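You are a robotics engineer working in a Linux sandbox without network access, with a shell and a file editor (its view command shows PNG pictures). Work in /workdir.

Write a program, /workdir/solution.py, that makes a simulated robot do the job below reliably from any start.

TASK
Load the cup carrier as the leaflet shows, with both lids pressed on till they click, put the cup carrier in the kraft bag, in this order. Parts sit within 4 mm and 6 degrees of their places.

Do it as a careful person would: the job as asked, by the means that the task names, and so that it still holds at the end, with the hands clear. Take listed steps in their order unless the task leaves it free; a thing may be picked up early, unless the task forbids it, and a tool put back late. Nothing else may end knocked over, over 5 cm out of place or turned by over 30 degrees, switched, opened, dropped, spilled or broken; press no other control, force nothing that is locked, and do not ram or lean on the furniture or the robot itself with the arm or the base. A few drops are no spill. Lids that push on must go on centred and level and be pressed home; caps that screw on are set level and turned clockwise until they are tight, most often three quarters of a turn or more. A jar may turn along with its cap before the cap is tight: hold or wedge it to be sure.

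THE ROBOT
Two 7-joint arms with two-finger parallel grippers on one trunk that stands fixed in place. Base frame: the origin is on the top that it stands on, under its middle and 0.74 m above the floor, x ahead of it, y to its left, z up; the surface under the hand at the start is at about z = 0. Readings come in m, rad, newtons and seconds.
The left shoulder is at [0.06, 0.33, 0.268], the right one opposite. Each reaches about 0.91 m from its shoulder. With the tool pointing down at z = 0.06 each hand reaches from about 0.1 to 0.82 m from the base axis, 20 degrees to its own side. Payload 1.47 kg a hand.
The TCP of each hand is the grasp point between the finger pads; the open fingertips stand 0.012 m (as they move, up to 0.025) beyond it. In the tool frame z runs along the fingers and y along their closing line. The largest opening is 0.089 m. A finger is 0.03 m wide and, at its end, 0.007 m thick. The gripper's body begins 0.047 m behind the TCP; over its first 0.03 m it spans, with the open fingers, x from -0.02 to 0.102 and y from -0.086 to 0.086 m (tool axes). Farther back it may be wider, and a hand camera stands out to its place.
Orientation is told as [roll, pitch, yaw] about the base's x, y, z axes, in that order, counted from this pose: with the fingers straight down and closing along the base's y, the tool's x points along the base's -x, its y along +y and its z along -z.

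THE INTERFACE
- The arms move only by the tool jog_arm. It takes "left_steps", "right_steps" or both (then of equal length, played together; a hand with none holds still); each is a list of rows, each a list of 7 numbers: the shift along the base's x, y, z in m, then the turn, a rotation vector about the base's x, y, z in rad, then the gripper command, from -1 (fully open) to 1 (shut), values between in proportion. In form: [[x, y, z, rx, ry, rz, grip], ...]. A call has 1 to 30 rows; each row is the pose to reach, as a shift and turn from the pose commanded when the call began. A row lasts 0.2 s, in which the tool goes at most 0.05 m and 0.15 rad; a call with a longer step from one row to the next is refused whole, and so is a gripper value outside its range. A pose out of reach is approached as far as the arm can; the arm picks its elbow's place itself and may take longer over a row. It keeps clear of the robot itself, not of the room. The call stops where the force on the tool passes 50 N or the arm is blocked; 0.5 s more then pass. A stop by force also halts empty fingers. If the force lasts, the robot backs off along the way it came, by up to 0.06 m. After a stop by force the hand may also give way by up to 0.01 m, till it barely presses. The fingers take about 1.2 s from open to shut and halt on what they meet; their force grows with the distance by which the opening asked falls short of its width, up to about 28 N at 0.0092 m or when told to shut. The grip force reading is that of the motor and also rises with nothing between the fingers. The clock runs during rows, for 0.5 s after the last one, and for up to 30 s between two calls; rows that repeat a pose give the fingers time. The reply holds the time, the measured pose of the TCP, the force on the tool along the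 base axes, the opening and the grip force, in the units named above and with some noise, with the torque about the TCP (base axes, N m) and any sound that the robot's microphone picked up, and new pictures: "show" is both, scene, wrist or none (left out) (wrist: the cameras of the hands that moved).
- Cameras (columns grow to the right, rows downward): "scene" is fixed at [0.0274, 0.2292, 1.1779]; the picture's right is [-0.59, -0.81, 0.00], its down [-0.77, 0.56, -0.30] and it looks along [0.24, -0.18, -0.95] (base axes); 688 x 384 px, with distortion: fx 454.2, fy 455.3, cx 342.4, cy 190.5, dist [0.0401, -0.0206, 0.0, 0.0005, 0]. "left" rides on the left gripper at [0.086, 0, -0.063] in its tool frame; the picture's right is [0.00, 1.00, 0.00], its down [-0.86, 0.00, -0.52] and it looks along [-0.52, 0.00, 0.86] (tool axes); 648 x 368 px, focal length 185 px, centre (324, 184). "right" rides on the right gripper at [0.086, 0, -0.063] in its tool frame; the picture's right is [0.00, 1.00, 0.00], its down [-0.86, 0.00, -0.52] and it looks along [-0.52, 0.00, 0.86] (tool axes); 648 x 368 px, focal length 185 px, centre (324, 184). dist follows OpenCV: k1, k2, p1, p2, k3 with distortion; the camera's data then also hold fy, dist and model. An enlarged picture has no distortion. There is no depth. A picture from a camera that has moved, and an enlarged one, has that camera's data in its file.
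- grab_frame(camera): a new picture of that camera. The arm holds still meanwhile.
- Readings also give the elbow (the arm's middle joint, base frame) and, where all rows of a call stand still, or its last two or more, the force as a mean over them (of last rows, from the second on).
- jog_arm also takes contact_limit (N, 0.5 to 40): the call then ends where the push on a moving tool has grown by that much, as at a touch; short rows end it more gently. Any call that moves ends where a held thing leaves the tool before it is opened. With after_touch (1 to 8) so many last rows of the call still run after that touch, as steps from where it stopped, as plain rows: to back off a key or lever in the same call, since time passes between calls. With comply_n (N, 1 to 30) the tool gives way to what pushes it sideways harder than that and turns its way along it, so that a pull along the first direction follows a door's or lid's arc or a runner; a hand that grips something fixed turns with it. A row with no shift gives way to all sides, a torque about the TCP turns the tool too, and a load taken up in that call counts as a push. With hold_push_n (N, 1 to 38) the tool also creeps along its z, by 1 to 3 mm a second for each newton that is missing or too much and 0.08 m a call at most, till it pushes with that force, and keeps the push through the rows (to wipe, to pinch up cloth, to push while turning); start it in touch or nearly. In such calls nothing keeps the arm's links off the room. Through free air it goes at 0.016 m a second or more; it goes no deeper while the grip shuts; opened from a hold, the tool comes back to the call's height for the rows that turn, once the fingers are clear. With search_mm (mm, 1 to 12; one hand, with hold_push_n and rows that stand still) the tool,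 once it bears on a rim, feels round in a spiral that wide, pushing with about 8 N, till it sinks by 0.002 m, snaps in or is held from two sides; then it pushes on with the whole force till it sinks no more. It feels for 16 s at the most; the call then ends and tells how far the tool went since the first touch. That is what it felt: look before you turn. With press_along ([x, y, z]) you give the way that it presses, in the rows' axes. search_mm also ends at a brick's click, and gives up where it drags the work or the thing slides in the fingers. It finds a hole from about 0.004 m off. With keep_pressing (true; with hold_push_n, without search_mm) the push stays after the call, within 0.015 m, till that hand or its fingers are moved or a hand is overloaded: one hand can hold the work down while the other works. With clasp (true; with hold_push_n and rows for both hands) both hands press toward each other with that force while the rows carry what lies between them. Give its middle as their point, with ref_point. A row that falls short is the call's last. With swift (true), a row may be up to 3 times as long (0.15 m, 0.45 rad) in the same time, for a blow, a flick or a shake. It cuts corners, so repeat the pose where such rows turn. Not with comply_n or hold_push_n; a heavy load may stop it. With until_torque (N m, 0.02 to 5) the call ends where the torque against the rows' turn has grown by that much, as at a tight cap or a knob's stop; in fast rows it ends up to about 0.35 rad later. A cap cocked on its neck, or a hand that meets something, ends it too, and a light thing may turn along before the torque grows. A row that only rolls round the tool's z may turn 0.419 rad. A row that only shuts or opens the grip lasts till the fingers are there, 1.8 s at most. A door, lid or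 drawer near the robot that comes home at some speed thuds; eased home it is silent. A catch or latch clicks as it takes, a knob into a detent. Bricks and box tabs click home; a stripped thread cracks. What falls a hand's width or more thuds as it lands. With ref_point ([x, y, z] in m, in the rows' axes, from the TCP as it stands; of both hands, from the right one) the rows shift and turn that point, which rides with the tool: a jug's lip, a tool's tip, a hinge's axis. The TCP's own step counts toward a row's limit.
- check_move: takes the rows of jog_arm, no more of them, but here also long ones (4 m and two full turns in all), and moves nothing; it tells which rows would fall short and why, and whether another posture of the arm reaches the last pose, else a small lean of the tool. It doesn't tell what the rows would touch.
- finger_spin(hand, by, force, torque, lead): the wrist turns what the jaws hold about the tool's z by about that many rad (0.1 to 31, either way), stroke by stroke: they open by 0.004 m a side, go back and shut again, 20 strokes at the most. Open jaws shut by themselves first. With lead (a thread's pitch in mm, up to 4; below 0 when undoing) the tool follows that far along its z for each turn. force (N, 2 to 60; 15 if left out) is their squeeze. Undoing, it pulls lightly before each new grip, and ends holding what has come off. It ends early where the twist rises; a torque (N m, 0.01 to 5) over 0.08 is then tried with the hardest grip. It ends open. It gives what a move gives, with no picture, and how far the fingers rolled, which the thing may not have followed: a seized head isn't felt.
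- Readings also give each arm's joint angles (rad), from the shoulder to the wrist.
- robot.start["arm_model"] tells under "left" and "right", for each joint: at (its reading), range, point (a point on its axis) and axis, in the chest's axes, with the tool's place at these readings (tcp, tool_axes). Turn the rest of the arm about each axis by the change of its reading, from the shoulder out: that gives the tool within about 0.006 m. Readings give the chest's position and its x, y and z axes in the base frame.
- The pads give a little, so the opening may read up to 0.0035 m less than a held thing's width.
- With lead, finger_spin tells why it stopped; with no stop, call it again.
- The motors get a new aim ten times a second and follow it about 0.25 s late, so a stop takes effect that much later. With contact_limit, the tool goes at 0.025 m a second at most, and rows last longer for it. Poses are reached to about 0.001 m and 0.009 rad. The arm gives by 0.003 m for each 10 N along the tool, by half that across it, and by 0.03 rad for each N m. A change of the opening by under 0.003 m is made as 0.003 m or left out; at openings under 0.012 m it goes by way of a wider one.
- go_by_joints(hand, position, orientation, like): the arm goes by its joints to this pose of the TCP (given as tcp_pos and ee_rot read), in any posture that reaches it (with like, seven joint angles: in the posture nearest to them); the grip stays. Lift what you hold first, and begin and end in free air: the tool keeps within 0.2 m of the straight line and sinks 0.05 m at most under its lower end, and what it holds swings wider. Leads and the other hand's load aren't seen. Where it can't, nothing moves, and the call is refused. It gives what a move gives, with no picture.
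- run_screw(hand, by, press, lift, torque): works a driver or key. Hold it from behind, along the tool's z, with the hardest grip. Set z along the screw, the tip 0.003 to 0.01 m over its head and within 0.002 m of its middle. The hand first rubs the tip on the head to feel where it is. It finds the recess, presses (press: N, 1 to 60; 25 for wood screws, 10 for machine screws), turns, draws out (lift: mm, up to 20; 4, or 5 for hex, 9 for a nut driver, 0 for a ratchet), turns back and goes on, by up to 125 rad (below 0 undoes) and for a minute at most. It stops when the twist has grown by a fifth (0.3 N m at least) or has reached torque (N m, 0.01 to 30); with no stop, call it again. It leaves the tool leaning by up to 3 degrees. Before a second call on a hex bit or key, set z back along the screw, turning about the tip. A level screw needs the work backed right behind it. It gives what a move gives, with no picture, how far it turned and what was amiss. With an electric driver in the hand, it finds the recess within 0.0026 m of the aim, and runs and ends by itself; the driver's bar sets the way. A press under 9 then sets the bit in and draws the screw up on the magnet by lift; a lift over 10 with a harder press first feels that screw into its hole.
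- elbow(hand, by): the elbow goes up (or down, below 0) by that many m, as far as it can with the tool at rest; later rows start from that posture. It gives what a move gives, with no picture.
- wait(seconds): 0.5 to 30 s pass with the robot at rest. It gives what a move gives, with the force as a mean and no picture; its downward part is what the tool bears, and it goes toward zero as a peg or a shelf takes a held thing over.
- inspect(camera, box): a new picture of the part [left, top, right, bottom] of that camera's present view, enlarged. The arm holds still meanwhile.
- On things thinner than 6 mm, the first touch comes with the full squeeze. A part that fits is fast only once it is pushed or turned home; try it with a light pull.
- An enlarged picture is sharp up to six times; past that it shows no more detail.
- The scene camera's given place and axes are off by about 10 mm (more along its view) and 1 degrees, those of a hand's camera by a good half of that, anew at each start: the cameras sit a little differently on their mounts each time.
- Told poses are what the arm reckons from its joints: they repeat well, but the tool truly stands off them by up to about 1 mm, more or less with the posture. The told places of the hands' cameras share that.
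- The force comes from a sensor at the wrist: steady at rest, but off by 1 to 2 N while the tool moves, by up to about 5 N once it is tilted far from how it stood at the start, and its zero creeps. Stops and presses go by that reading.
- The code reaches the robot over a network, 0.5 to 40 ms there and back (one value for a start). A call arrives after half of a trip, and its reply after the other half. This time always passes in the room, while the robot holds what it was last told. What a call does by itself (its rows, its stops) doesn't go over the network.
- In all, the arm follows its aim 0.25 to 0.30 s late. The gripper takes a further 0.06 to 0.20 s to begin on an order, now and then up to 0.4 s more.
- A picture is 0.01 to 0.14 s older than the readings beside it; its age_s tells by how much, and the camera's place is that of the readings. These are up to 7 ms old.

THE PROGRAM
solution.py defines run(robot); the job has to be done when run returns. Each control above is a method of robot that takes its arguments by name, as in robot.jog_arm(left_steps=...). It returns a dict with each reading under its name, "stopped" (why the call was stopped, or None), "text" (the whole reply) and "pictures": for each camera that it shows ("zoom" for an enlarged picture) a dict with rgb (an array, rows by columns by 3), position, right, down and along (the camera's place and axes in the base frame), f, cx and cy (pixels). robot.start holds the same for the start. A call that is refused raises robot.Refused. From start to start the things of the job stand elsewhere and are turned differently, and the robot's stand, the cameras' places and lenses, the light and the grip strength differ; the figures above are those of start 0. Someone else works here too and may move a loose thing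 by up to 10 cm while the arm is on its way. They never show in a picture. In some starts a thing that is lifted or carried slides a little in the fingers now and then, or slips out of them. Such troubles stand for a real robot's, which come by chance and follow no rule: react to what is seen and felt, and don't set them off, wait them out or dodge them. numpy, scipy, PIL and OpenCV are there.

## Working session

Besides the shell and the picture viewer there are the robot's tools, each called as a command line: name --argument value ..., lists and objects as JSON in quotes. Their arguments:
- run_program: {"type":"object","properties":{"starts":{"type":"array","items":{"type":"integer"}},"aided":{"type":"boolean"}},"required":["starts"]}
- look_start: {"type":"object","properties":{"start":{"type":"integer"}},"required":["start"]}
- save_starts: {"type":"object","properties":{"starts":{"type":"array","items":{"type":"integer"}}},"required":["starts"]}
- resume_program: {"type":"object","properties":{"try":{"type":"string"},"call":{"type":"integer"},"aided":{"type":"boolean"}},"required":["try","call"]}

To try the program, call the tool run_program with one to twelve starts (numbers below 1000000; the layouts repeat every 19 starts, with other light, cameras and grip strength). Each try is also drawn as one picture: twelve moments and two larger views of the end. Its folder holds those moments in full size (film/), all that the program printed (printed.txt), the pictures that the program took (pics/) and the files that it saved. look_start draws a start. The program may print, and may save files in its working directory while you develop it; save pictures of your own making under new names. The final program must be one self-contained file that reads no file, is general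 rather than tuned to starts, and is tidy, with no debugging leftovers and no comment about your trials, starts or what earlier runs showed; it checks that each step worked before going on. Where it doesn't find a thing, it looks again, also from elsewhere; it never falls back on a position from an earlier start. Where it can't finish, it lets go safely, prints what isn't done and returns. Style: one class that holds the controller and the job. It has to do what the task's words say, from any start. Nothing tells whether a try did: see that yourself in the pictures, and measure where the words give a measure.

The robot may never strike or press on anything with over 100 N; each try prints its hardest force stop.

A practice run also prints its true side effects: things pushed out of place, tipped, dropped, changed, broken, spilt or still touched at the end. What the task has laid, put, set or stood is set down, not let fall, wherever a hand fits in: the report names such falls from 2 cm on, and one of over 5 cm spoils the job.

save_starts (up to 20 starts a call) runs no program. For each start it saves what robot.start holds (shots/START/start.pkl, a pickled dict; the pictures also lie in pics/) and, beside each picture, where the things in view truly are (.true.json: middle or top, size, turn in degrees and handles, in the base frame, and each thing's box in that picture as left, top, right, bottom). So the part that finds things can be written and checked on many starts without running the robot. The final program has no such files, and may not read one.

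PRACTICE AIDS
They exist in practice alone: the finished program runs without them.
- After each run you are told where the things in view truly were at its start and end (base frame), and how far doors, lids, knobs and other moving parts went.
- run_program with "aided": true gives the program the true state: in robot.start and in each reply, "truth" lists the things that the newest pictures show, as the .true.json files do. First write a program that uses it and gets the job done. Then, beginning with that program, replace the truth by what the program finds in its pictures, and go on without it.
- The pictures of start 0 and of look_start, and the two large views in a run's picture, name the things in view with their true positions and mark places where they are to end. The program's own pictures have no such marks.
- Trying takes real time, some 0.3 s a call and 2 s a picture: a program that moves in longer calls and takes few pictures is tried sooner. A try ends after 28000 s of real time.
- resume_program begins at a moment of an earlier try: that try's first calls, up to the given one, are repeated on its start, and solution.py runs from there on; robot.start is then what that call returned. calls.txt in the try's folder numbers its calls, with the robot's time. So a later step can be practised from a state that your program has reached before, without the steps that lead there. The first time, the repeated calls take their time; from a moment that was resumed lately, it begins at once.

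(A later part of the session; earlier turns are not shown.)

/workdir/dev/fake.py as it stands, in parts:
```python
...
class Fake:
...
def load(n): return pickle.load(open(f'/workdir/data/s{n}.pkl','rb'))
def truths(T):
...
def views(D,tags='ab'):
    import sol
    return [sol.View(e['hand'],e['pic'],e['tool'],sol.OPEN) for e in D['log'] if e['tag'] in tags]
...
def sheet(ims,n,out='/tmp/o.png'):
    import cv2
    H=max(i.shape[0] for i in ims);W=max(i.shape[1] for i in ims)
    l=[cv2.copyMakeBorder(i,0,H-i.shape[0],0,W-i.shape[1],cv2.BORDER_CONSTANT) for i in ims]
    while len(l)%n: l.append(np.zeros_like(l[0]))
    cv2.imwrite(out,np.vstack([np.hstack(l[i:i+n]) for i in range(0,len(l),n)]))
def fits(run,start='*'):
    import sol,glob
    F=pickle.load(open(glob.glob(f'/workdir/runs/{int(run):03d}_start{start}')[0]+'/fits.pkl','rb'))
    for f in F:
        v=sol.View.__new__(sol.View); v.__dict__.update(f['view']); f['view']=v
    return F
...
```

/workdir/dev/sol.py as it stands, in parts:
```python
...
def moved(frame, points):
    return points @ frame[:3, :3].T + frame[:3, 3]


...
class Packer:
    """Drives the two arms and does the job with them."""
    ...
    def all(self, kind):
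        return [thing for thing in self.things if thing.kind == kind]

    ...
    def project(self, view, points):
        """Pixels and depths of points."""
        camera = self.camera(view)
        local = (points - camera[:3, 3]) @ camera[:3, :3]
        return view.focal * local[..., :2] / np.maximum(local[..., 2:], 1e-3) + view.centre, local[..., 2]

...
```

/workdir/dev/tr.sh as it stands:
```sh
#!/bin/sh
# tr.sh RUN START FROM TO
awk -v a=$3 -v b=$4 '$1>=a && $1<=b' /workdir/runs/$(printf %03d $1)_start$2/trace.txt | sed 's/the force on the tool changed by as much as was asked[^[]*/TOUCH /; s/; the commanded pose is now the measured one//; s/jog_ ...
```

run_program --starts '[19,20,22,24,26,28,30,31,33,34,35,37]' --aided true

```text
start 19: the program ran to its end; ended at 627 s after 516 calls; force stops 0; side effects: none; picture: runs/034_start19/film.png
truly, at the start (base frame, m): cup carrier middle [0.266, -0.155, 0.089], turned -20.0 degrees; black tea cup middle [0.265, 0.016, 0.058], turned -67.0 degrees; syrup vial middle [0.437, 0.349, 0.035], turned 159.0 degrees; green tea cup middle [0.176, 0.115, 0.058], turned 2.0 degrees; syrup vial middle [0.171, 0.26, 0.035], turned -115.0 degrees; paper-wrapped straw middle [0.409, 0.272, 0.08], turned -74.0 degrees; paper-wrapped straw middle [0.361, 0.258, 0.08], turned -74.0 degrees; napkin bundle middle [0.289, 0.238, 0.05], turned -164.0 degrees; sip lid middle [0.406, 0.027, 0.01], turned -129.0 degrees; kraft bag middle [0.259, -0.41, 0.075]
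truly, at the end (base frame, m): cup carrier middle [0.257, -0.411, 0.089], turned -91.0 degrees; black tea cup middle [0.24, -0.358, 0.07], turned -7.0 degrees; syrup vial middle [0.294, -0.362, 0.047], turned -127.0 degrees; green tea cup middle [0.238, -0.462, 0.07], turned 2.0 degrees; syrup vial middle [0.293, -0.46, 0.047], turned -176.0 degrees; paper-wrapped straw middle [0.296, -0.331, 0.087], turned 75.0 degrees; paper-wrapped straw middle [0.292, -0.492, 0.087], turned 45.0 degrees; napkin bundle middle [0.295, -0.41, 0.057], turned -91.0 degrees; sip lid middle [0.238, -0.462, 0.132], turned -103.0 degrees; sip lid middle [0.24, -0.358, 0.132], turned 33.0 degrees; kraft bag middle [0.257, -0.411, 0.075]
find again stand 261
find again lid 281

start 20: the program ran to its end; ended at 650 s after 543 calls; force stops 0; side effects: none; picture: runs/034_start20/film.png
truly, at the start (base frame, m): cup carrier middle [0.315, -0.249, 0.089], turned -103.0 degrees; black tea cup middle [0.352, -0.047, 0.058], turned 69.0 degrees; syrup vial middle [0.094, 0.166, 0.035], turned -49.0 degrees; green tea cup middle [0.244, 0.286, 0.058], turned -59.0 degrees; syrup vial middle [0.365, 0.191, 0.035], turned -105.0 degrees; paper-wrapped straw middle [0.423, 0.115, 0.08], turned -84.0 degrees; paper-wrapped straw middle [0.373, 0.109, 0.08], turned -84.0 degrees; napkin bundle middle [0.298, 0.101, 0.05], turned -174.0 degrees; sip lid middle [0.075, -0.171, 0.01], turned 110.0 degrees; sip lid middle [0.24, -0.079, 0.01], turned 123.0 degrees; kraft bag middle [0.259, -0.51, 0.075]
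truly, at the end (base frame, m): cup carrier middle [0.258, -0.509, 0.089], turned 89.0 degrees; black tea cup middle [0.275, -0.562, 0.07], turned -165.0 degrees; syrup vial middle [0.221, -0.459, 0.047], turned 167.0 degrees; green tea cup middle [0.274, -0.457, 0.07], turned 165.0 degrees; syrup vial middle [0.219, -0.559, 0.047], turned 78.0 degrees; paper-wrapped straw middle [0.221, -0.429, 0.087], turned 149.0 degrees; paper-wrapped straw middle [0.219, -0.589, 0.087], turned 104.0 degrees; napkin bundle middle [0.22, -0.51, 0.057], turned -91.0 degrees; sip lid middle [0.274, -0.457, 0.132], turned -24.0 degrees; sip lid middle [0.275, -0.562, 0.132], turned -96.0 degrees; kraft bag middle [0.26, -0.515, 0.073]
find again carrier 438

start 22: the program ran to its end; ended at 558 s after 465 calls; force stops 0; side effects: none; picture: runs/034_start22/film.png
truly, at the start (base frame, m): cup carrier middle [0.237, 0.211, 0.089], turned 16.0 degrees; black tea cup middle [0.408, 0.359, 0.058], turned -55.0 degrees; syrup vial middle [0.078, 0.554, 0.035], turned 159.0 degrees; green tea cup middle [0.302, 0.668, 0.058], turned -52.0 degrees; syrup vial middle [0.129, 0.588, 0.035], turned 80.0 degrees; paper-wrapped straw middle [0.356, 0.529, 0.08], turned -59.0 degrees; paper-wrapped straw middle [0.314, 0.503, 0.08], turned -59.0 degrees; napkin bundle middle [0.249, 0.464, 0.05], turned -149.0 degrees; sip lid middle [0.177, 0.356, 0.01], turned -164.0 degrees; sip lid middle [0.077, 0.682, 0.01], turned 15.0 degrees; kraft bag middle [0.259, -0.11, 0.075]
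truly, at the end (base frame, m): cup carrier middle [0.256, -0.111, 0.089], turned 90.0 degrees; black tea cup middle [0.272, -0.164, 0.07], turned -56.0 degrees; syrup vial middle [0.219, -0.062, 0.047], turned 174.0 degrees; green tea cup middle [0.273, -0.06, 0.07], turned 68.0 degrees; syrup vial middle [0.218, -0.16, 0.047], turned -41.0 degrees; paper-wrapped straw middle [0.219, -0.191, 0.087], turned 30.0 degrees; paper-wrapped straw middle [0.22, -0.031, 0.087], turned 90.0 degrees; napkin bundle middle [0.218, -0.11, 0.057], turned -90.0 degrees; sip lid middle [0.273, -0.06, 0.132], turned -89.0 degrees; sip lid middle [0.273, -0.164, 0.132], turned 119.0 degrees; kraft bag middle [0.257, -0.11, 0.075]
shifted carrier 185

start 24: the program ran to its end; ended at 190 s after 134 calls; force stops 0; side effects: none; picture: runs/034_start24/film.png
truly, at the start (base frame, m): cup carrier middle [0.347, -0.094, 0.089], turned -12.0 degrees; black tea cup middle [0.41, 0.303, 0.058], turned -78.0 degrees; syrup vial middle [0.353, 0.425, 0.035], turned 5.0 degrees; green tea cup middle [0.205, 0.323, 0.058], turned -161.0 degrees; syrup vial middle [0.111, 0.11, 0.035], turned -77.0 degrees; paper-wrapped straw middle [0.315, 0.193, 0.08], turned -94.0 degrees; paper-wrapped straw middle [0.265, 0.196, 0.08], turned -94.0 degrees; napkin bundle middle [0.19, 0.202, 0.05], turned 176.0 degrees; sip lid middle [0.2, 0.068, 0.01], turned 85.0 degrees; sip lid middle [0.335, 0.081, 0.01], turned -120.0 degrees; kraft bag middle [0.259, -0.41, 0.075]
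truly, at the end (base frame, m): cup carrier middle [0.347, -0.094, 0.089], turned -12.0 degrees; black tea cup middle [0.41, 0.303, 0.058], turned -78.0 degrees; syrup vial middle [0.284, 0.419, 0.011], turned -84.0 degrees; green tea cup middle [0.205, 0.323, 0.058], turned -161.0 degrees; syrup vial middle [0.111, 0.11, 0.035], turned -77.0 degrees; paper-wrapped straw middle [0.315, 0.193, 0.08], turned -94.0 degrees; paper-wrapped straw middle [0.265, 0.196, 0.08], turned -94.0 degrees; napkin bundle middle [0.19, 0.202, 0.05], turned 176.0 degrees; sip lid middle [0.2, 0.068, 0.01], turned 85.0 degrees; sip lid middle [0.335, 0.081, 0.01], turned -120.0 degrees; kraft bag middle [0.259, -0.41, 0.075]
find again vial 112
Stopped, since no hand can bring a vial to its place. Not in place: vial, vial, napkin, cup, cup, lid, lid, straw, straw, carrier.

start 26: the program ran to its end; ended at 584 s after 453 calls; force stops 0; side effects: none; picture: runs/034_start26/film.png
truly, at the start (base frame, m): cup carrier middle [0.211, 0.048, 0.089], turned -129.0 degrees; black tea cup middle [0.367, 0.243, 0.058], turned 180.0 degrees; syrup vial middle [0.172, 0.554, 0.035], turned 86.0 degrees; green tea cup middle [0.335, 0.329, 0.058], turned 35.0 degrees; syrup vial middle [0.181, 0.488, 0.035], turned -119.0 degrees; paper-wrapped straw middle [0.384, 0.451, 0.08], turned -84.0 degrees; paper-wrapped straw middle [0.334, 0.445, 0.08], turned -84.0 degrees; napkin bundle middle [0.26, 0.437, 0.05], turned -174.0 degrees; sip lid middle [0.196, 0.258, 0.01], turned 57.0 degrees; sip lid middle [0.071, 0.512, 0.01], turned -144.0 degrees; kraft bag middle [0.259, -0.21, 0.075]
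truly, at the end (base frame, m): cup carrier middle [0.256, -0.21, 0.089], turned 90.0 degrees; black tea cup middle [0.272, -0.261, 0.07], turned 180.0 degrees; syrup vial middle [0.219, -0.259, 0.047], turned -110.0 degrees; green tea cup middle [0.272, -0.158, 0.07], turned 81.0 degrees; syrup vial middle [0.219, -0.162, 0.047], turned -180.0 degrees; paper-wrapped straw middle [0.22, -0.131, 0.087], turned -59.0 degrees; paper-wrapped straw middle [0.219, -0.29, 0.087], turned 149.0 degrees; napkin bundle middle [0.22, -0.21, 0.057], turned -90.0 degrees; sip lid middle [0.272, -0.261, 0.132], turned 42.0 degrees; sip lid middle [0.272, -0.158, 0.132], turned -129.0 degrees; kraft bag middle [0.257, -0.211, 0.07]

start 28: the program ran to its end; ended at 632 s after 511 calls; force stops 0; side effects: none; picture: runs/034_start28/film.png
truly, at the start (base frame, m): cup carrier middle [0.32, -0.163, 0.089], turned -18.0 degrees; black tea cup middle [0.13, 0.096, 0.058], turned 106.0 degrees; syrup vial middle [0.466, 0.288, 0.035], turned -145.0 degrees; green tea cup middle [0.272, 0.108, 0.058], turned 107.0 degrees; syrup vial middle [0.485, 0.233, 0.035], turned -135.0 degrees; paper-wrapped straw middle [0.317, 0.228, 0.08], turned -90.0 degrees; paper-wrapped straw middle [0.267, 0.228, 0.08], turned -90.0 degrees; napkin bundle middle [0.192, 0.228, 0.05], turned -180.0 degrees; sip lid middle [0.352, 0.336, 0.01], turned -130.0 degrees; sip lid middle [0.026, 0.226, 0.01], turned 107.0 degrees; kraft bag middle [0.259, -0.41, 0.075]; leaflet middle [0.564, -0.063, 0.133], turned -85.0 degrees
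truly, at the end (base frame, m): cup carrier middle [0.254, -0.411, 0.089], turned 90.0 degrees; black tea cup middle [0.273, -0.463, 0.07], turned -149.0 degrees; syrup vial middle [0.218, -0.363, 0.047], turned 95.0 degrees; green tea cup middle [0.271, -0.358, 0.07], turned 123.0 degrees; syrup vial middle [0.218, -0.459, 0.047], turned -180.0 degrees; paper-wrapped straw middle [0.217, -0.331, 0.087], turned 1.0 degrees; paper-wrapped straw middle [0.219, -0.491, 0.087], turned 90.0 degrees; napkin bundle middle [0.216, -0.41, 0.057], turned 91.0 degrees; sip lid middle [0.271, -0.358, 0.132], turned -115.0 degrees; sip lid middle [0.273, -0.463, 0.132], turned -44.0 degrees; kraft bag middle [0.255, -0.408, 0.075]

start 30: the program ran to its end; ended at 572 s after 475 calls; force stops 0; side effects: none; picture: runs/034_start30/film.png
truly, at the start (base frame, m): cup carrier middle [0.228, 0.077, 0.089], turned -47.0 degrees; black tea cup middle [0.245, 0.263, 0.058], turned 172.0 degrees; syrup vial middle [0.437, 0.378, 0.035], turned -9.0 degrees; green tea cup middle [0.373, 0.624, 0.058], turned -21.0 degrees; syrup vial middle [0.018, 0.601, 0.035], turned -83.0 degrees; paper-wrapped straw middle [0.35, 0.42, 0.08], turned -108.0 degrees; paper-wrapped straw middle [0.302, 0.435, 0.08], turned -108.0 degrees; napkin bundle middle [0.231, 0.458, 0.05], turned 162.0 degrees; sip lid middle [0.347, 0.337, 0.01], turned -175.0 degrees; sip lid middle [0.352, 0.246, 0.01], turned 175.0 degrees; kraft bag middle [0.259, -0.21, 0.075]
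truly, at the end (base frame, m): cup carrier middle [0.257, -0.21, 0.089], turned 89.0 degrees; black tea cup middle [0.274, -0.262, 0.07], turned -26.0 degrees; syrup vial middle [0.22, -0.257, 0.047], turned 140.0 degrees; green tea cup middle [0.275, -0.159, 0.07], turned -56.0 degrees; syrup vial middle [0.222, -0.16, 0.047], turned -83.0 degrees; paper-wrapped straw middle [0.222, -0.128, 0.087], turned 88.0 degrees; paper-wrapped straw middle [0.219, -0.289, 0.087], turned -61.0 degrees; napkin bundle middle [0.22, -0.208, 0.057], turned -91.0 degrees; sip lid middle [0.274, -0.262, 0.132], turned -131.0 degrees; sip lid middle [0.275, -0.159, 0.132], turned -121.0 degrees; kraft bag middle [0.258, -0.213, 0.07]
find again cup 239

start 31: the program ran to its end; ended at 646 s after 499 calls; force stops 0; side effects: none; picture: runs/034_start31/film.png
truly, at the start (base frame, m): cup carrier middle [0.287, -0.255, 0.089], turned 128.0 degrees; black tea cup middle [0.278, -0.087, 0.058], turned -111.0 degrees; syrup vial middle [0.387, 0.254, 0.035], turned -139.0 degrees; syrup vial middle [0.31, 0.237, 0.035], turned -160.0 degrees; paper-wrapped straw middle [0.376, 0.142, 0.08], turned -75.0 degrees; paper-wrapped straw middle [0.328, 0.128, 0.08], turned -75.0 degrees; napkin bundle middle [0.255, 0.109, 0.05], turned -165.0 degrees; sip lid middle [0.089, -0.165, 0.01], turned -157.0 degrees; sip lid middle [0.119, 0.044, 0.01], turned -6.0 degrees; kraft bag middle [0.259, -0.51, 0.075]
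truly, at the end (base frame, m): cup carrier middle [0.256, -0.511, 0.089], turned 90.0 degrees; black tea cup middle [0.272, -0.562, 0.07], turned 39.0 degrees; syrup vial middle [0.219, -0.462, 0.047], turned -35.0 degrees; green tea cup middle [0.272, -0.46, 0.07], turned 116.0 degrees; syrup vial middle [0.218, -0.559, 0.047], turned -130.0 degrees; paper-wrapped straw middle [0.219, -0.59, 0.087], turned 60.0 degrees; paper-wrapped straw middle [0.22, -0.43, 0.087], turned 29.0 degrees; napkin bundle middle [0.218, -0.511, 0.057], turned -90.0 degrees; sip lid middle [0.272, -0.46, 0.132], turned -8.0 degrees; sip lid middle [0.272, -0.562, 0.132], turned -111.0 degrees; kraft bag middle [0.256, -0.51, 0.069]
shifted carrier 191

start 33: the program ran to its end; ended at 609 s after 507 calls; force stops 0; side effects: none; picture: runs/034_start33/film.png
truly, at the start (base frame, m): cup carrier middle [0.147, -0.124, 0.089], turned -70.0 degrees; black tea cup middle [0.356, -0.148, 0.058], turned -57.0 degrees; syrup vial middle [0.409, 0.315, 0.035], turned 92.0 degrees; green tea cup middle [0.4, 0.098, 0.058], turned -91.0 degrees; syrup vial middle [0.158, 0.175, 0.035], turned 84.0 degrees; paper-wrapped straw middle [0.346, 0.248, 0.08], turned -88.0 degrees; paper-wrapped straw middle [0.296, 0.246, 0.08], turned -88.0 degrees; napkin bundle middle [0.221, 0.244, 0.05], turned -178.0 degrees; sip lid middle [0.24, 0.091, 0.01], turned -64.0 degrees; sip lid middle [0.242, 0.346, 0.01], turned -102.0 degrees; kraft bag middle [0.259, -0.41, 0.075]; leaflet middle [0.563, -0.078, 0.133], turned -92.0 degrees
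truly, at the end (base frame, m): cup carrier middle [0.258, -0.41, 0.089], turned -90.0 degrees; black tea cup middle [0.242, -0.358, 0.07], turned -84.0 degrees; syrup vial middle [0.294, -0.459, 0.047], turned 32.0 degrees; green tea cup middle [0.24, -0.462, 0.07], turned -62.0 degrees; syrup vial middle [0.295, -0.362, 0.047], turned 173.0 degrees; paper-wrapped straw middle [0.294, -0.33, 0.087], turned 74.0 degrees; paper-wrapped straw middle [0.293, -0.49, 0.087], turned -135.0 degrees; napkin bundle middle [0.294, -0.41, 0.057], turned -90.0 degrees; sip lid middle [0.24, -0.462, 0.132], turned -155.0 degrees; sip lid middle [0.242, -0.358, 0.132], turned -102.0 degrees; kraft bag middle [0.257, -0.41, 0.075]
not in lid 369

start 34: the program ran to its end; ended at 614 s after 530 calls; force stops 0; side effects: none; picture: runs/034_start34/film.png
truly, at the start (base frame, m): cup carrier middle [0.263, 0.04, 0.089], turned 14.0 degrees; black tea cup middle [0.247, 0.243, 0.058], turned -111.0 degrees; syrup vial middle [0.198, 0.162, 0.035], turned -136.0 degrees; green tea cup middle [0.21, 0.573, 0.058], turned -101.0 degrees; syrup vial middle [0.283, 0.525, 0.035], turned 47.0 degrees; paper-wrapped straw middle [0.423, 0.398, 0.08], turned -84.0 degrees; paper-wrapped straw middle [0.373, 0.393, 0.08], turned -84.0 degrees; napkin bundle middle [0.299, 0.384, 0.05], turned -174.0 degrees; sip lid middle [0.409, 0.18, 0.01], turned -40.0 degrees; sip lid middle [0.131, 0.434, 0.01], turned 46.0 degrees; kraft bag middle [0.259, -0.21, 0.075]
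truly, at the end (base frame, m): cup carrier middle [0.255, -0.21, 0.089], turned 91.0 degrees; black tea cup middle [0.273, -0.263, 0.07], turned -66.0 degrees; syrup vial middle [0.219, -0.26, 0.047], turned -168.0 degrees; paper-wrapped straw middle [0.218, -0.291, 0.087], turned -148.0 degrees; paper-wrapped straw middle [0.218, -0.13, 0.087], turned -66.0 degrees; napkin bundle middle [0.218, -0.21, 0.057], turned -90.0 degrees; sip lid middle [0.273, -0.263, 0.132], turned -176.0 degrees; sip lid middle [0.271, -0.157, 0.132], turned 60.0 degrees; kraft bag middle [0.256, -0.212, 0.075]
find again cup 160
find again cup 258
find again carrier 463

start 35: the program ran to its end; ended at 512 s after 438 calls; force stops 0; side effects: none; picture: runs/034_start35/film.png
truly, at the start (base frame, m): cup carrier middle [0.228, 0.124, 0.089], turned -20.0 degrees; black tea cup middle [0.317, 0.302, 0.058], turned -23.0 degrees; syrup vial middle [0.17, 0.686, 0.035], turned 77.0 degrees; green tea cup middle [0.346, 0.521, 0.058], turned 14.0 degrees; syrup vial middle [0.339, 0.388, 0.035], turned -17.0 degrees; paper-wrapped straw middle [0.269, 0.51, 0.08], turned -89.0 degrees; paper-wrapped straw middle [0.219, 0.509, 0.08], turned -89.0 degrees; napkin bundle middle [0.144, 0.508, 0.05], turned -179.0 degrees; sip lid middle [0.213, 0.359, 0.01], turned -163.0 degrees; sip lid middle [-0.008, 0.576, 0.01], turned -157.0 degrees; kraft bag middle [0.259, -0.11, 0.075]
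truly, at the end (base frame, m): cup carrier middle [0.268, -0.111, 0.089], turned 89.0 degrees; black tea cup middle [0.285, -0.164, 0.07], turned -144.0 degrees; syrup vial middle [0.232, -0.062, 0.047], turned 76.0 degrees; green tea cup middle [0.286, -0.061, 0.07], turned 58.0 degrees; syrup vial middle [0.231, -0.16, 0.047], turned 12.0 degrees; paper-wrapped straw middle [0.231, -0.191, 0.087], turned -46.0 degrees; paper-wrapped straw middle [0.232, -0.031, 0.087], turned 44.0 degrees; napkin bundle middle [0.232, -0.111, 0.057], turned -90.0 degrees; sip lid middle [0.285, -0.164, 0.132], turned -103.0 degrees; sip lid middle [0.286, -0.061, 0.132], turned -158.0 degrees; kraft bag middle [0.258, -0.112, 0.071]

start 37: the program ran to its end; ended at 537 s after 443 calls; force stops 0; side effects: none; picture: runs/034_start37/film.png
truly, at the start (base frame, m): cup carrier middle [0.248, -0.187, 0.089], turned -77.0 degrees; black tea cup middle [0.333, 0.263, 0.058], turned -107.0 degrees; syrup vial middle [0.211, 0.322, 0.035], turned 61.0 degrees; green tea cup middle [0.406, -0.103, 0.058], turned -57.0 degrees; syrup vial middle [0.169, 0.045, 0.035], turned 152.0 degrees; paper-wrapped straw middle [0.345, 0.132, 0.08], turned -90.0 degrees; paper-wrapped straw middle [0.295, 0.132, 0.08], turned -90.0 degrees; napkin bundle middle [0.22, 0.131, 0.05], turned -180.0 degrees; sip lid middle [0.351, 0.022, 0.01], turned 127.0 degrees; sip lid middle [0.071, 0.156, 0.01], turned -178.0 degrees; kraft bag middle [0.259, -0.51, 0.075]; leaflet middle [0.577, 0.027, 0.133], turned -94.0 degrees
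truly, at the end (base frame, m): cup carrier middle [0.253, -0.517, 0.089], turned 90.0 degrees; black tea cup middle [0.27, -0.568, 0.07], turned 42.0 degrees; syrup vial middle [0.216, -0.565, 0.047], turned -44.0 degrees; green tea cup middle [0.271, -0.466, 0.07], turned 77.0 degrees; syrup vial middle [0.217, -0.467, 0.047], turned 2.0 degrees; paper-wrapped straw middle [0.215, -0.596, 0.087], turned 59.0 degrees; paper-wrapped straw middle [0.217, -0.436, 0.087], turned 29.0 degrees; napkin bundle middle [0.217, -0.516, 0.057], turned 89.0 degrees; sip lid middle [0.271, -0.466, 0.132], turned 170.0 degrees; sip lid middle [0.27, -0.568, 0.132], turned 31.0 degrees; kraft bag middle [0.256, -0.513, 0.075]
```

```bash
cat /tmp/mc1.txt
```

```text
0 0 0 NONE 23
0 1 0 cup l25/61 1.0/0.4 9
1 0 0 cup l29/61 0.7/0.9 9
1 1 0 SHIFT cup l39/50 1.0/1.0 | cup r0/0 1.0/0.9 17
4 0 0 NONE 19
4 1 0 cup l39/50 0.6/0.5 10
7 0 0 cup l25/61 1.0/0.9 19
7 1 0 SHIFT cup l18/76 0.8/0.7 | cup r9/9 1.0/1.0 69
9 0 0 NONE 159
9 1 0 SHIFT cup l18/76 1.0/1.0 | cup l0/0 1.0/0.5 34
10 0 0 SHIFT cup l10/76 1.0/1.0 | cup l0/0 1.0/0.9 18
10 1 0 cup l10/76 1.0/0.9 3
11 0 0 NONE 32
11 1 0 SHIFT cup l29/61 1.0/1.0 | cup l0/0 1.0/0.9 14
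14 0 0 SHIFT cup r15/90 0.9/0.9 | cup r0/0 1.0/0.9 20
14 1 0 SHIFT cup l29/61 1.0/1.0 | cup l0/0 1.0/0.4 28
15 0 0 SHIFT cup r10/76 1.0/1.0 | cup r0/0 0.7/0.6 16
15 1 0 cup l29/61 1.0/0.8 3
17 0 0 cup r49/38 0.9/0.1 99
17 1 0 SHIFT cup l15/90 0.4/0.2 | cup r17/17 1.0/0.8 19
```

View /workdir/runs/034_start31/film.png

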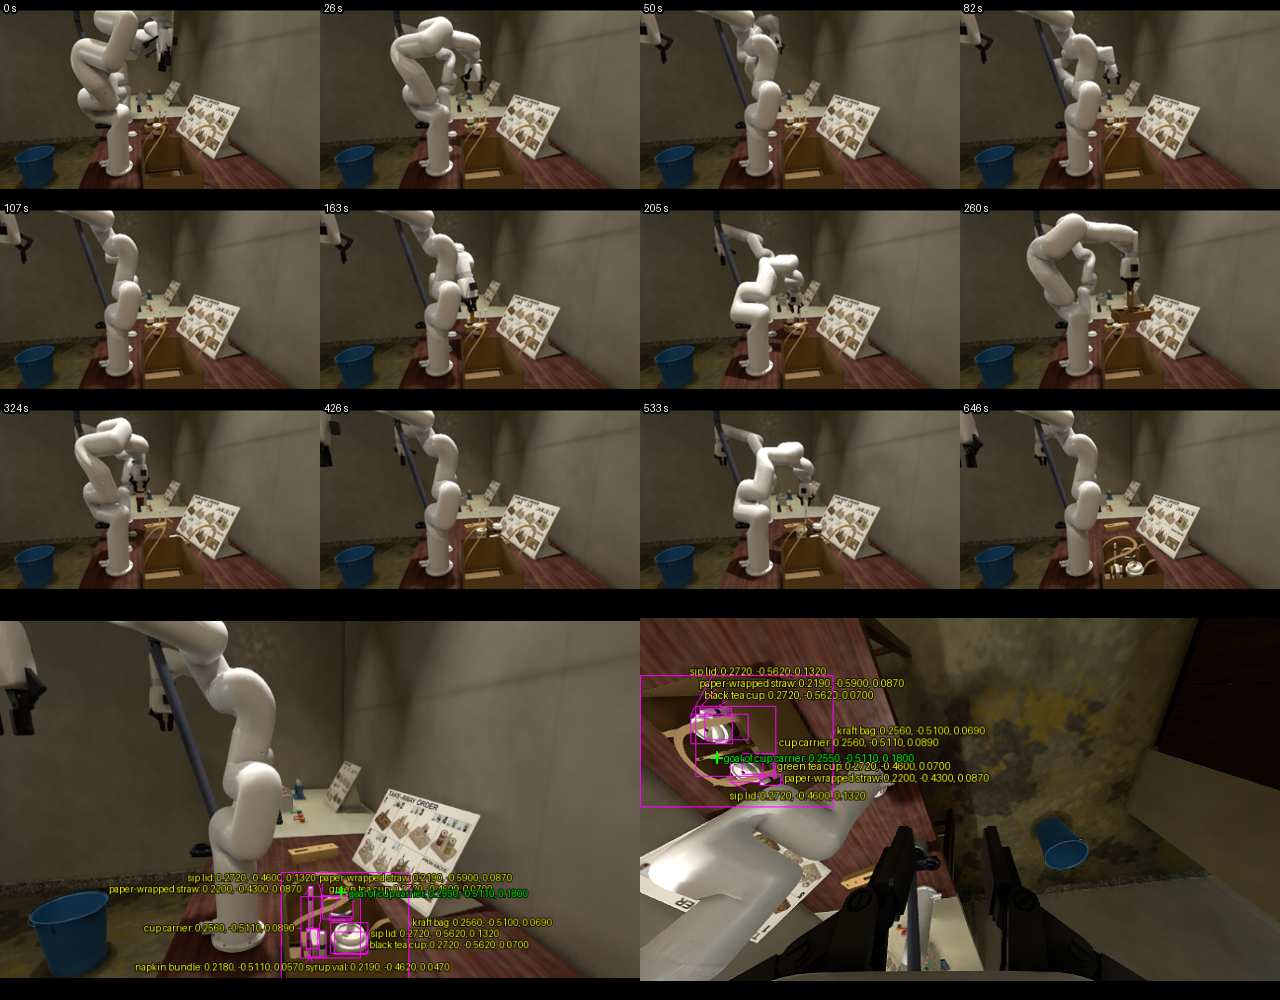

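```bash
cd /workdir; cat > /tmp/t6.py <<'E'
import pickle,sys
for st in (31,26,30,35,20):
    F=pickle.load(open(f'runs/034_start{st}/fits.pkl','rb')); last=None; print(st)
    for f in F:
        o=[(t['centre'],t.get('foot_top_z'),t.get('size')) for t in f['truth'] if t['name']=='kraft bag']
        if o and o!=last: print('  ',f['call'],f['kind'],o); last=o
E
python3 /tmp/t6.py; dev/tr.sh 34 31 440 500 | grep -v wide
```

```text
31
   99 stand [([0.259, -0.51, 0.075], None, None)]
   456 bag [([0.253, -0.51, 0.074], None, None)]
   460 bag [([0.253, -0.51, 0.073], None, None)]
   466 bag [([0.254, -0.51, 0.07], None, None)]
   473 straw [([0.256, -0.51, 0.069], None, None)]
   480 straw [([0.255, -0.51, 0.069], None, None)]
   487 straw [([0.256, -0.51, 0.068], None, None)]
   497 straw [([0.256, -0.51, 0.069], None, None)]
26
   100 stand [([0.259, -0.21, 0.075], None, None)]
   421 bag [([0.26, -0.21, 0.073], None, None)]
   425 bag [([0.26, -0.21, 0.072], None, None)]
   431 bag [([0.257, -0.211, 0.07], None, None)]
30
   100 vial [([0.259, -0.21, 0.075], None, None)]
   447 bag [([0.259, -0.21, 0.073], None, None)]
   451 bag [([0.259, -0.21, 0.072], None, None)]
   457 bag [([0.258, -0.213, 0.07], None, None)]
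35
   98 stand [([0.259, -0.11, 0.075], None, None)]
   410 bag [([0.26, -0.111, 0.073], None, None)]
   414 bag [([0.26, -0.111, 0.072], None, None)]
   420 bag [([0.258, -0.112, 0.071], None, None)]
20
   101 stand [([0.259, -0.51, 0.075], None, None)]
   427 bag [([0.259, -0.516, 0.075], None, None)]
   437 bag [([0.259, -0.515, 0.075], None, None)]
   492 straw [([0.26, -0.515, 0.073], None, None)]
   499 straw [([0.26, -0.515, 0.074], None, None)]
   516 straw [([0.26, -0.515, 0.073], None, None)]
 442   561    fit#163 zoom carrier q 0.77 n 99 d [-0.1 -0.1  0.3] [ 0.  -0.   0.2] err [ 0.5 -0.8 -0.2] tilt 0.0/0
 446   564    fit#165 zoom carrier q 0.73 n 85 d [ 0.2  0.2 -0. ] [-0.   0.  -0.1] err [ 0.6 -0.4 -0.5] tilt 0.0/0
 451   570    fit#166 HELD carrier q 0.71 d [ 0.7 -0.   0. ] [ 0.  -0.4 -0.1] err [ 0.3 -0.2 -0.4] tilt 0.3/0
 452   572 PUT carrier bag width 0.0060
 457   587    fit#168 HELD carrier q 0.68 d [ 1.9  0.1 -0.3] [ 0.  -0.5  0.1] err [ 0.5  0.1 -0.1] tilt 0.2/1
 461   589    fit#170 HELD carrier q 0.72 d [-0.3  0.2  0.1] [-0.   0.1  0. ] err [ 1.  -0.1  0.5] tilt 0.0/1
 462   597    stop row 30 (right hand): TOUCH [] [ 268.1 -510.8  179.3] [0.6, -0.2, -6.4] 0.006
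 467   601    fit#172 zoom carrier q 0.49 n 99 d [ 1.9 -0.6  1.1] [ 0.   0.  -0.1] err [ 0.4 -0.7  1.6] tilt 0.0/0
 467   601   done [ 1.6 -0.6  1. ] lean 0.0
 467   601   snap#11 straighten
 473   609    fit#173 multi straw q 0.85 err [ 0.5 -0.9  0.6] tilt 0.5/0
 474   611 STRAIGHTEN True 7 calls
 474   611   snap#12 straighten
 480   619    fit#174 multi straw q 0.88 err [ 1.  -0.9  0.6] tilt 4.4/4
 481   621 STRAIGHTEN False 7 calls
 481   621   snap#13 straighten
 487   628    fit#175 multi straw q 0.91 err [ 0.6 -0.5  0.4] tilt 4.2/4
 491   636 STRAIGHTEN False 10 calls
 491   636   snap#14 straighten
 497   641    fit#176 multi straw q 0.89 err [ 0.3 -0.3  0.5] tilt 0.2/0
 498   643 STRAIGHTEN True 7 calls
```

```bash
cd /workdir; ls runs/034_start26/pics | tail -22 | tr '\n' ' '; ls runs/034_start26/film; cat > /tmp/t7.py <<'E'
import sys; sys.path.insert(0,'dev')
from fake import *
import cv2
ims=[]
for st in (26,31,34):
    F=fits(34,st)
    B=[f for f in F if f['kind'] in('bag',) and f['view'].focal<190][-3:]
    for f in (B[0],B[-1]):
        im=(255*(f['view'].rgb[:,:,::-1]/255.)**0.6).astype(np.uint8); cv2.putText(im,'%d call %d'%(st,f['call']),(4,14),0,0.5,(0,255,255),1); ims.append(im)
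sheet(ims,2)
E
python3 /tmp/t7.py
```

```text
456_zoom.json 456_zoom.png 463_left.json 463_left.png 464_zoom.json 464_zoom.png 467_left.json 467_left.png 468_zoom.json 468_zoom.png 473_left.json 473_left.png 474_zoom.json 474_zoom.png 485_right.json 485_right.png 486_zoom.json 486_zoom.png 492_right.json 492_right.png 493_zoom.json 493_zoom.png 00_0s.png
01_26s.png
02_51s.png
03_74s.png
04_102s.png
05_151s.png
06_193s.png
07_243s.png
08_302s.png
09_375s.png
10_466s.png
11_584s.png
```

View /tmp/o.png

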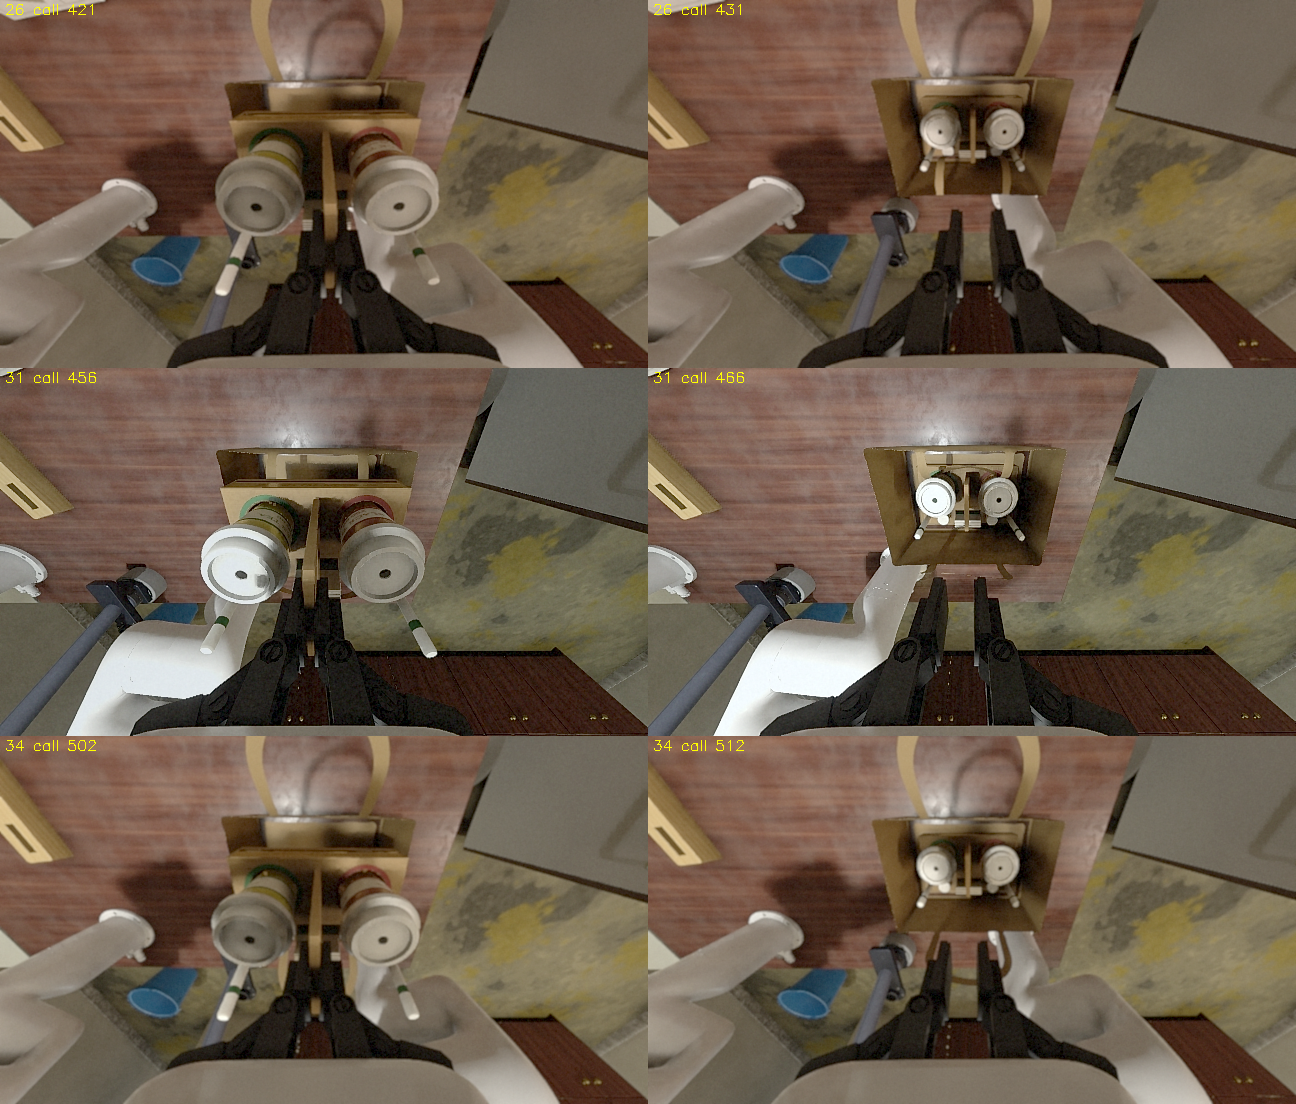

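```bash
cd /workdir; cat > /tmp/t8.py <<'E'
import sys; sys.path.insert(0,'dev')
from fake import *; from sol import *
import cv2
ims=[]
for n in (7,12):
    D=load(n); c=Packer(Fake(n)); c.things=truths(D['truth']); bag=c.all('bag')[0]
    print(bag.frame, [t for t in D['truth'] if t['name']=='kraft bag'][:1])
    V=views(D)
    sc=[]
    for v in V:
        px,d=c.project(v,moved(bag.frame,np.array([(x,y,z) for x in(-0.1,0.19) for y in(-.13,.13) for z in (0,0.27)])))
        ok=((px>0)&(px<v.size)).all(1)&(d>0.02); sc.append(ok.sum())
    for i in np.argsort(sc)[::-1][:3]:
        v=V[i]; im=(255*(v.rgb[:,:,::-1]/255.)**0.6).astype(np.uint8); ims.append(im)
sheet(ims,2)
E
python3 /tmp/t8.py
```

```text
[[ 1.     0.     0.     0.255]
 [ 0.     1.     0.    -0.21 ]
 [ 0.     0.     1.     0.   ]
 [ 0.     0.     0.     1.   ]] [{'name': 'kraft bag', 'centre': [0.259, -0.21, 0.075], 'corners': [[0.165, -0.08, 0.027], [0.165, -0.34, 0.0], [0.345, -0.34, 0.0], [0.345, -0.08, 0.0]], 'top_z': 0.265}]
[[ 1.     0.     0.     0.255]
 [ 0.     1.     0.    -0.51 ]
 [ 0.     0.     1.     0.   ]
 [ 0.     0.     0.     1.   ]] [{'name': 'kraft bag', 'centre': [0.259, -0.51, 0.075], 'corners': [[0.165, -0.38, 0.027], [0.165, -0.64, 0.0], [0.345, -0.64, 0.0], [0.345, -0.38, 0.0]], 'top_z': 0.265}]
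```

View /tmp/o.png

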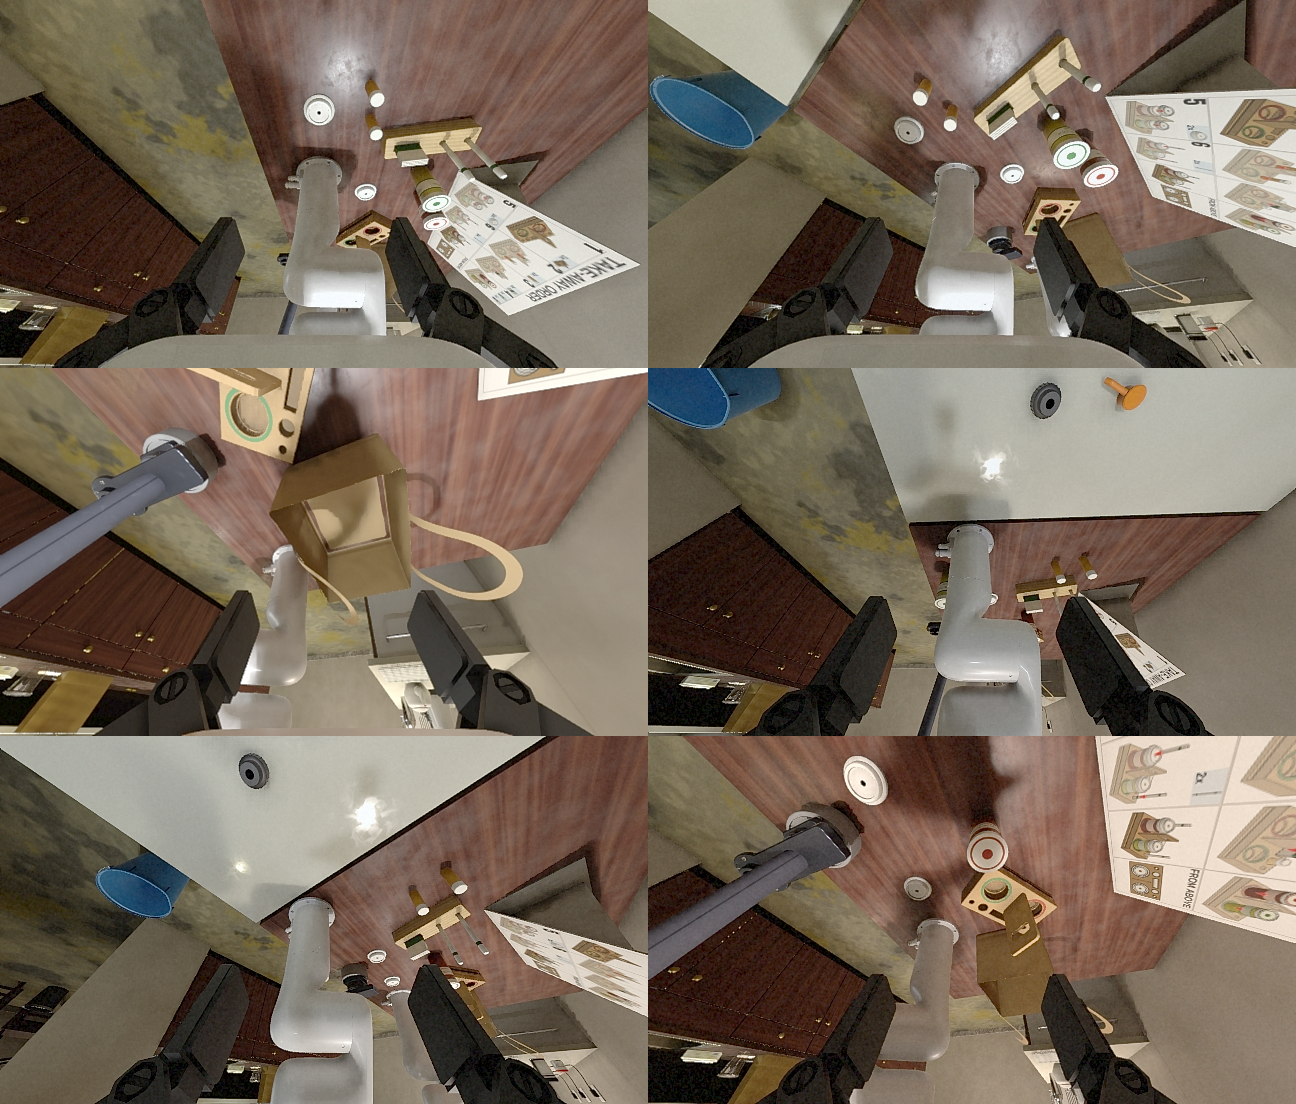

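View /workdir/runs/034_start26/film/00_0s.png

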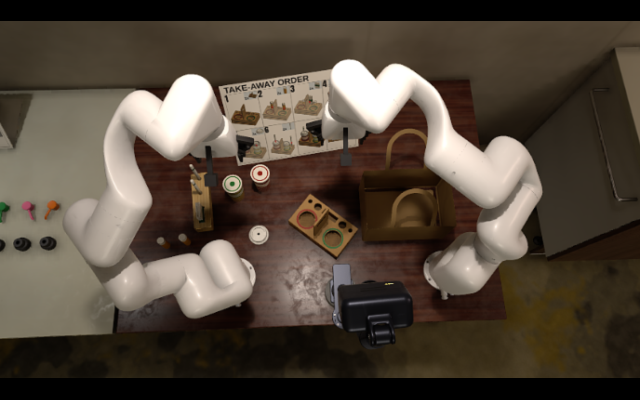

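```bash
cd /workdir; f() { dev/tr.sh 34 $1 $2 $3 | cut -c1-170; echo ...; }; f 20 420 462; f 34 456 486; f 34 152 182; f 34 250 280; f 19 252 302; f 33 360 385; f 24 105 140; f 30 232 262
```

```text
 422   503    fit#186 HELD carrier q 0.54 d [ 2.  -0.  -0.9] [ 0.  -0.7 -0. ] err [ 0.8 -0.   0.6] tilt 0.7/0
 423   505 PUT carrier bag width 0.0060
 428   520    fit#188 HELD carrier q 0.68 d [1.  0.1 1.5] [ 0.  -0.6 -0. ] err [-0.4 -0.3 -0.6] tilt 0.7/1
 432   522    fit#190 HELD carrier q 0.66 d [0.9 0.2 0.9] [ 0.  -0.5 -0. ] err [-0.2 -0.6 -0.2] tilt 0.8/1
 433   530    stop row 30 (right hand): TOUCH [] [ 265.7 -513.1  180.2] [0.4, -0.2, -5.7] 0.006
 438   534    fit#192 zoom carrier q 0.21 n 98 d [ 0.2  1.9 -0.2] [ 0.  -0.  -1.8] err [-5.7 -6.9  0.3] tilt 0.0/0
 438   534   MISSING ['carrier']
 438   534 FIND AGAIN carrier
 458   551   snap#11 search carrier
 458   551   search 0.00 False 0s
...
 456   513    fit#199 zoom carrier q 0.64 n 80 d [ 0.3 -0.5 -0.1] [ 0.   0.  -0.3] err [-0.4 -0.1 -0.6] tilt 0.0/0
 461   518    fit#200 HELD carrier q 0.55 d [ 0.5 -0.1 -0.1] [ 0.1 -0.7  0. ] err [-0.1  0.2 -0.2] tilt 0.7/0
 462   520    stop row 5 (left hand): the held thing left the tool [] [266.5  25.  265.1] [0.0, 0.0, 0.0] 0.0
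 462   520   MISSING ['carrier']
 463   521 FIND AGAIN carrier
 483   538   snap#13 search carrier
 483   538   search 0.00 False 0s
 483   538   found True [-0.3  0.1 -0. ] err [ 0.3  0.9 -0.5] tilt 0.0/0 [([0.263, 0.038, 0.089], 0)]
 484   541   snap#14 advance carrier
 484   541 TAKE carrier left lean 0 margins 1.00 1.00 [263.3  38.9  -0. ] -> bag
...
 156   201    fit#55 zoom vial q 0.65 n 43 d [-1.   0.6  0.2] [-0.1  0.2  0. ] err [-1.5  0.7  0.2] tilt 0.2/0
 156   201   done [-49.9  36.7  12.2] lean 0.2
 156   201   snap#2 advance napkin
 156   201 TAKE napkin left lean 34 margins 0.58 0.34 [299.3 386.1   4.2] -> carrier
 160   208    fit#58 wide cup q 0.28 n 195 d [ 0.1 -0.2  0. ] [-0. -0. -0.] err [-0.1  0.4 -0.5] tilt 0.0/0
 160   208   MISSING ['cup']
 160   208 FIND AGAIN cup
 180   224   found True [-0.4  0.  -0. ] err [-0.6  0.6 -0.5] tilt 0.0/0 [([0.247, 0.243, 0.058], 0), ([0.21, 0.573, 0.058], 0)]
 180   224   snap#3 advance napkin
 180   224 TAKE napkin left lean 34 margins 0.58 0.34 [299.5 385.8   4.2] -> carrier
...
 252   303    fit#115 zoom cup q 0.77 n 195 d [ 0.2 -0.   0.4] [ 0.  -0.   0.1] err [ 1.   1.1 -0.1] tilt 0.0/0
 257   308    fit#116 HELD cup q 0.74 d [ 0.1 -0.7 -0.4] [-0.2  0.   0. ] err [ 0.9  0.8 -0.1] tilt 0.1/0
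 258   311    stop row 10 (left hand): the held thing left the tool ['heard: thud'] [210.8 574.1 306.4] [-0.2, 0.2, 0.1] 0.048
 258   311   MISSING ['cup']
 258   311 FIND AGAIN cup
 278   327   snap#6 search cup
 278   327   search 0.63 (array([207.7, 566.5,  -0. ]), '0') 3s
 278   327   found True [-3.  -7.6  0. ] err [-0.3  0.5 -0.5] tilt 0.0/0 [([0.217, 0.01, 0.069], 0), ([0.208, 0.566, 0.058], 0)]
 278   327   snap#7 advance cup
 278   327 TAKE cup left lean 0 margins 1.00 0.89 [207.7 566.5  -0. ] -> carrier
...
 252   310    fit#109 zoom cup q 0.93 n 173 d [-0.4 -0.3  1. ] [-0.  -0.2  0. ] err [ 0.5 -0.3  1.5] tilt 0.2/0
 252   310   done [ 51.4 -17.9  13. ] lean 0.2
 252   310   snap#5 advance lid
 252   310 TAKE lid left lean 0 margins 1.00 0.75 [405.4  26.4   0. ] -> cup
 257   315    fit#113 zoom lid q 0.73 n 123 d [ 0.3 -0.4  0.3] [ 0. -0.  0.] err [ 0.  -0.3  0.3] tilt 0.0/0
 260   318    fit#114 wide lid q 0.10 n 125 d [ 2.7 -1.5 -0. ] [ 0. -0. -0.] err [ 51.6 -21.7   0. ] tilt 0.0/0
 260   318   MISSING ['stand', 'lid']
 261   320 FIND AGAIN stand
 281   337   found True [-0.3  1.2 -0. ] err [-0.2  0.2  0. ] tilt 0.0/0 [([0.337, 0.251, 0.02], 0)]
 281   337 FIND AGAIN lid
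 301   357   snap#6 search lid
 301   357   search 0.66 (array([356.3,  47. ,  -0. ]), '0') 2s
 301   357   found True [-49.6  20.2  -0. ] err [-0.7 -0.  -0. ] tilt 0.0/0 [([0.357, 0.047, 0.01], 0)]
 301   357   snap#7 advance lid
 301   357 TAKE lid left lean 0 margins 1.00 0.75 [356.3  47.   -0. ] -> cup
...
 367   438   SHORT [1.  1.1 4.3] time: 437.5 | left_tcp_pos: [-0.2699, 0.4474, 0.4995] | left_ee_rot: [-0.002, 0.002, -0.166] | left_contact_force: [0.4, -0.1, 0.1] | lef
 367   438   snap#8 short
 369   439   NOT IN [112.5 -74.7 127.9] lean 0.3
 369   439   MISSING []
 370   441   snap#9 advance lid
 370   441 PUT lid cup width 0.0520
 374   444    fit#126 zoom cup q 0.96 n 120 d [ 0.4  0.5 -0.4] [-0.2  0.2  0. ] err [-0.2 -0.5  1.2] tilt 0.4/0
 375   444    fit#127 HELD lid q 0.64 d [0.2 0.2 1.4] [-0.  -4.2 -0. ] err [-0.8  0.1  1.6] tilt 4.2/6
 379   446    fit#128 zoom cup q 0.94 n 65 d [-0.2  0.1  0.5] [ 0.1 -0.2 -0. ] err [-0.2 -0.5  1.6] tilt 0.1/0
 380   446    fit#129 HELD lid q 0.69 d [-0.5  0.   0.6] [-0.  -1.2 -0. ] err [-0.5 -0.5  0.5] tilt 1.4/2
...
 105   147    fit#9 zoom vial q 0.88 n 73 d [0.3 0.3 0.4] [ 0.  0. -0.] err [1.  0.2 0.4] tilt 0.0/0
 110   152    fit#10 HELD vial q 0.78 d [ 0.6 -0.1 -0.7] [ 0.  -0.3 -0. ] err [1.3 0.2 0.5] tilt 0.4/1
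 111   154    stop row 7 (left hand): the held thing left the tool [] [353.2 425.1 203.7] [0.1, 0.2, -0.2] 0.0108
 111   154   MISSING ['vial']
 112   155 FIND AGAIN vial
 132   172   snap#1 search vial
 132   172   search 0.82 (array([319.2, 422.3,  11.3]), '90') 3s
 132   172   found True [-34.4  -2.7  11.3] err [ 0.4 -0.3  0.3] tilt 90.0/90 [([0.284, 0.419, 0.011], 90), ([0.111, 0.11, 0.035], 0)]
 132   172   snap#2 advance vial
...
 235   301    fit#89 zoom cup q 0.90 n 179 d [ 0.2 -0.1  0.5] [-0.  -0.  -0.2] err [0.4 1.4 0. ] tilt 0.0/0
 238   304    fit#91 wide cup q 0.07 n 195 d [1. 2. 0.] [-0.  -0.  -0.1] err [ 4.3 93.5 -0.5] tilt 0.0/0
 238   304   MISSING ['cup']
 239   306 FIND AGAIN cup
 259   322   snap#5 search cup
 259   322   search 0.83 (array([369.5, 534.9,  -0. ]), '0') 3s
 259   322   found True [ -3.8 -90.6   0. ] err [-0.5  0.9 -0.5] tilt 0.0/0 [([0.181, 0.102, 0.069], 0), ([0.37, 0.534, 0.058], 0)]
 259   322   snap#6 advance cup
 259   322 TAKE cup left lean 0 margins 1.00 0.91 [369.5 534.9  -0. ] -> carrier
...
```

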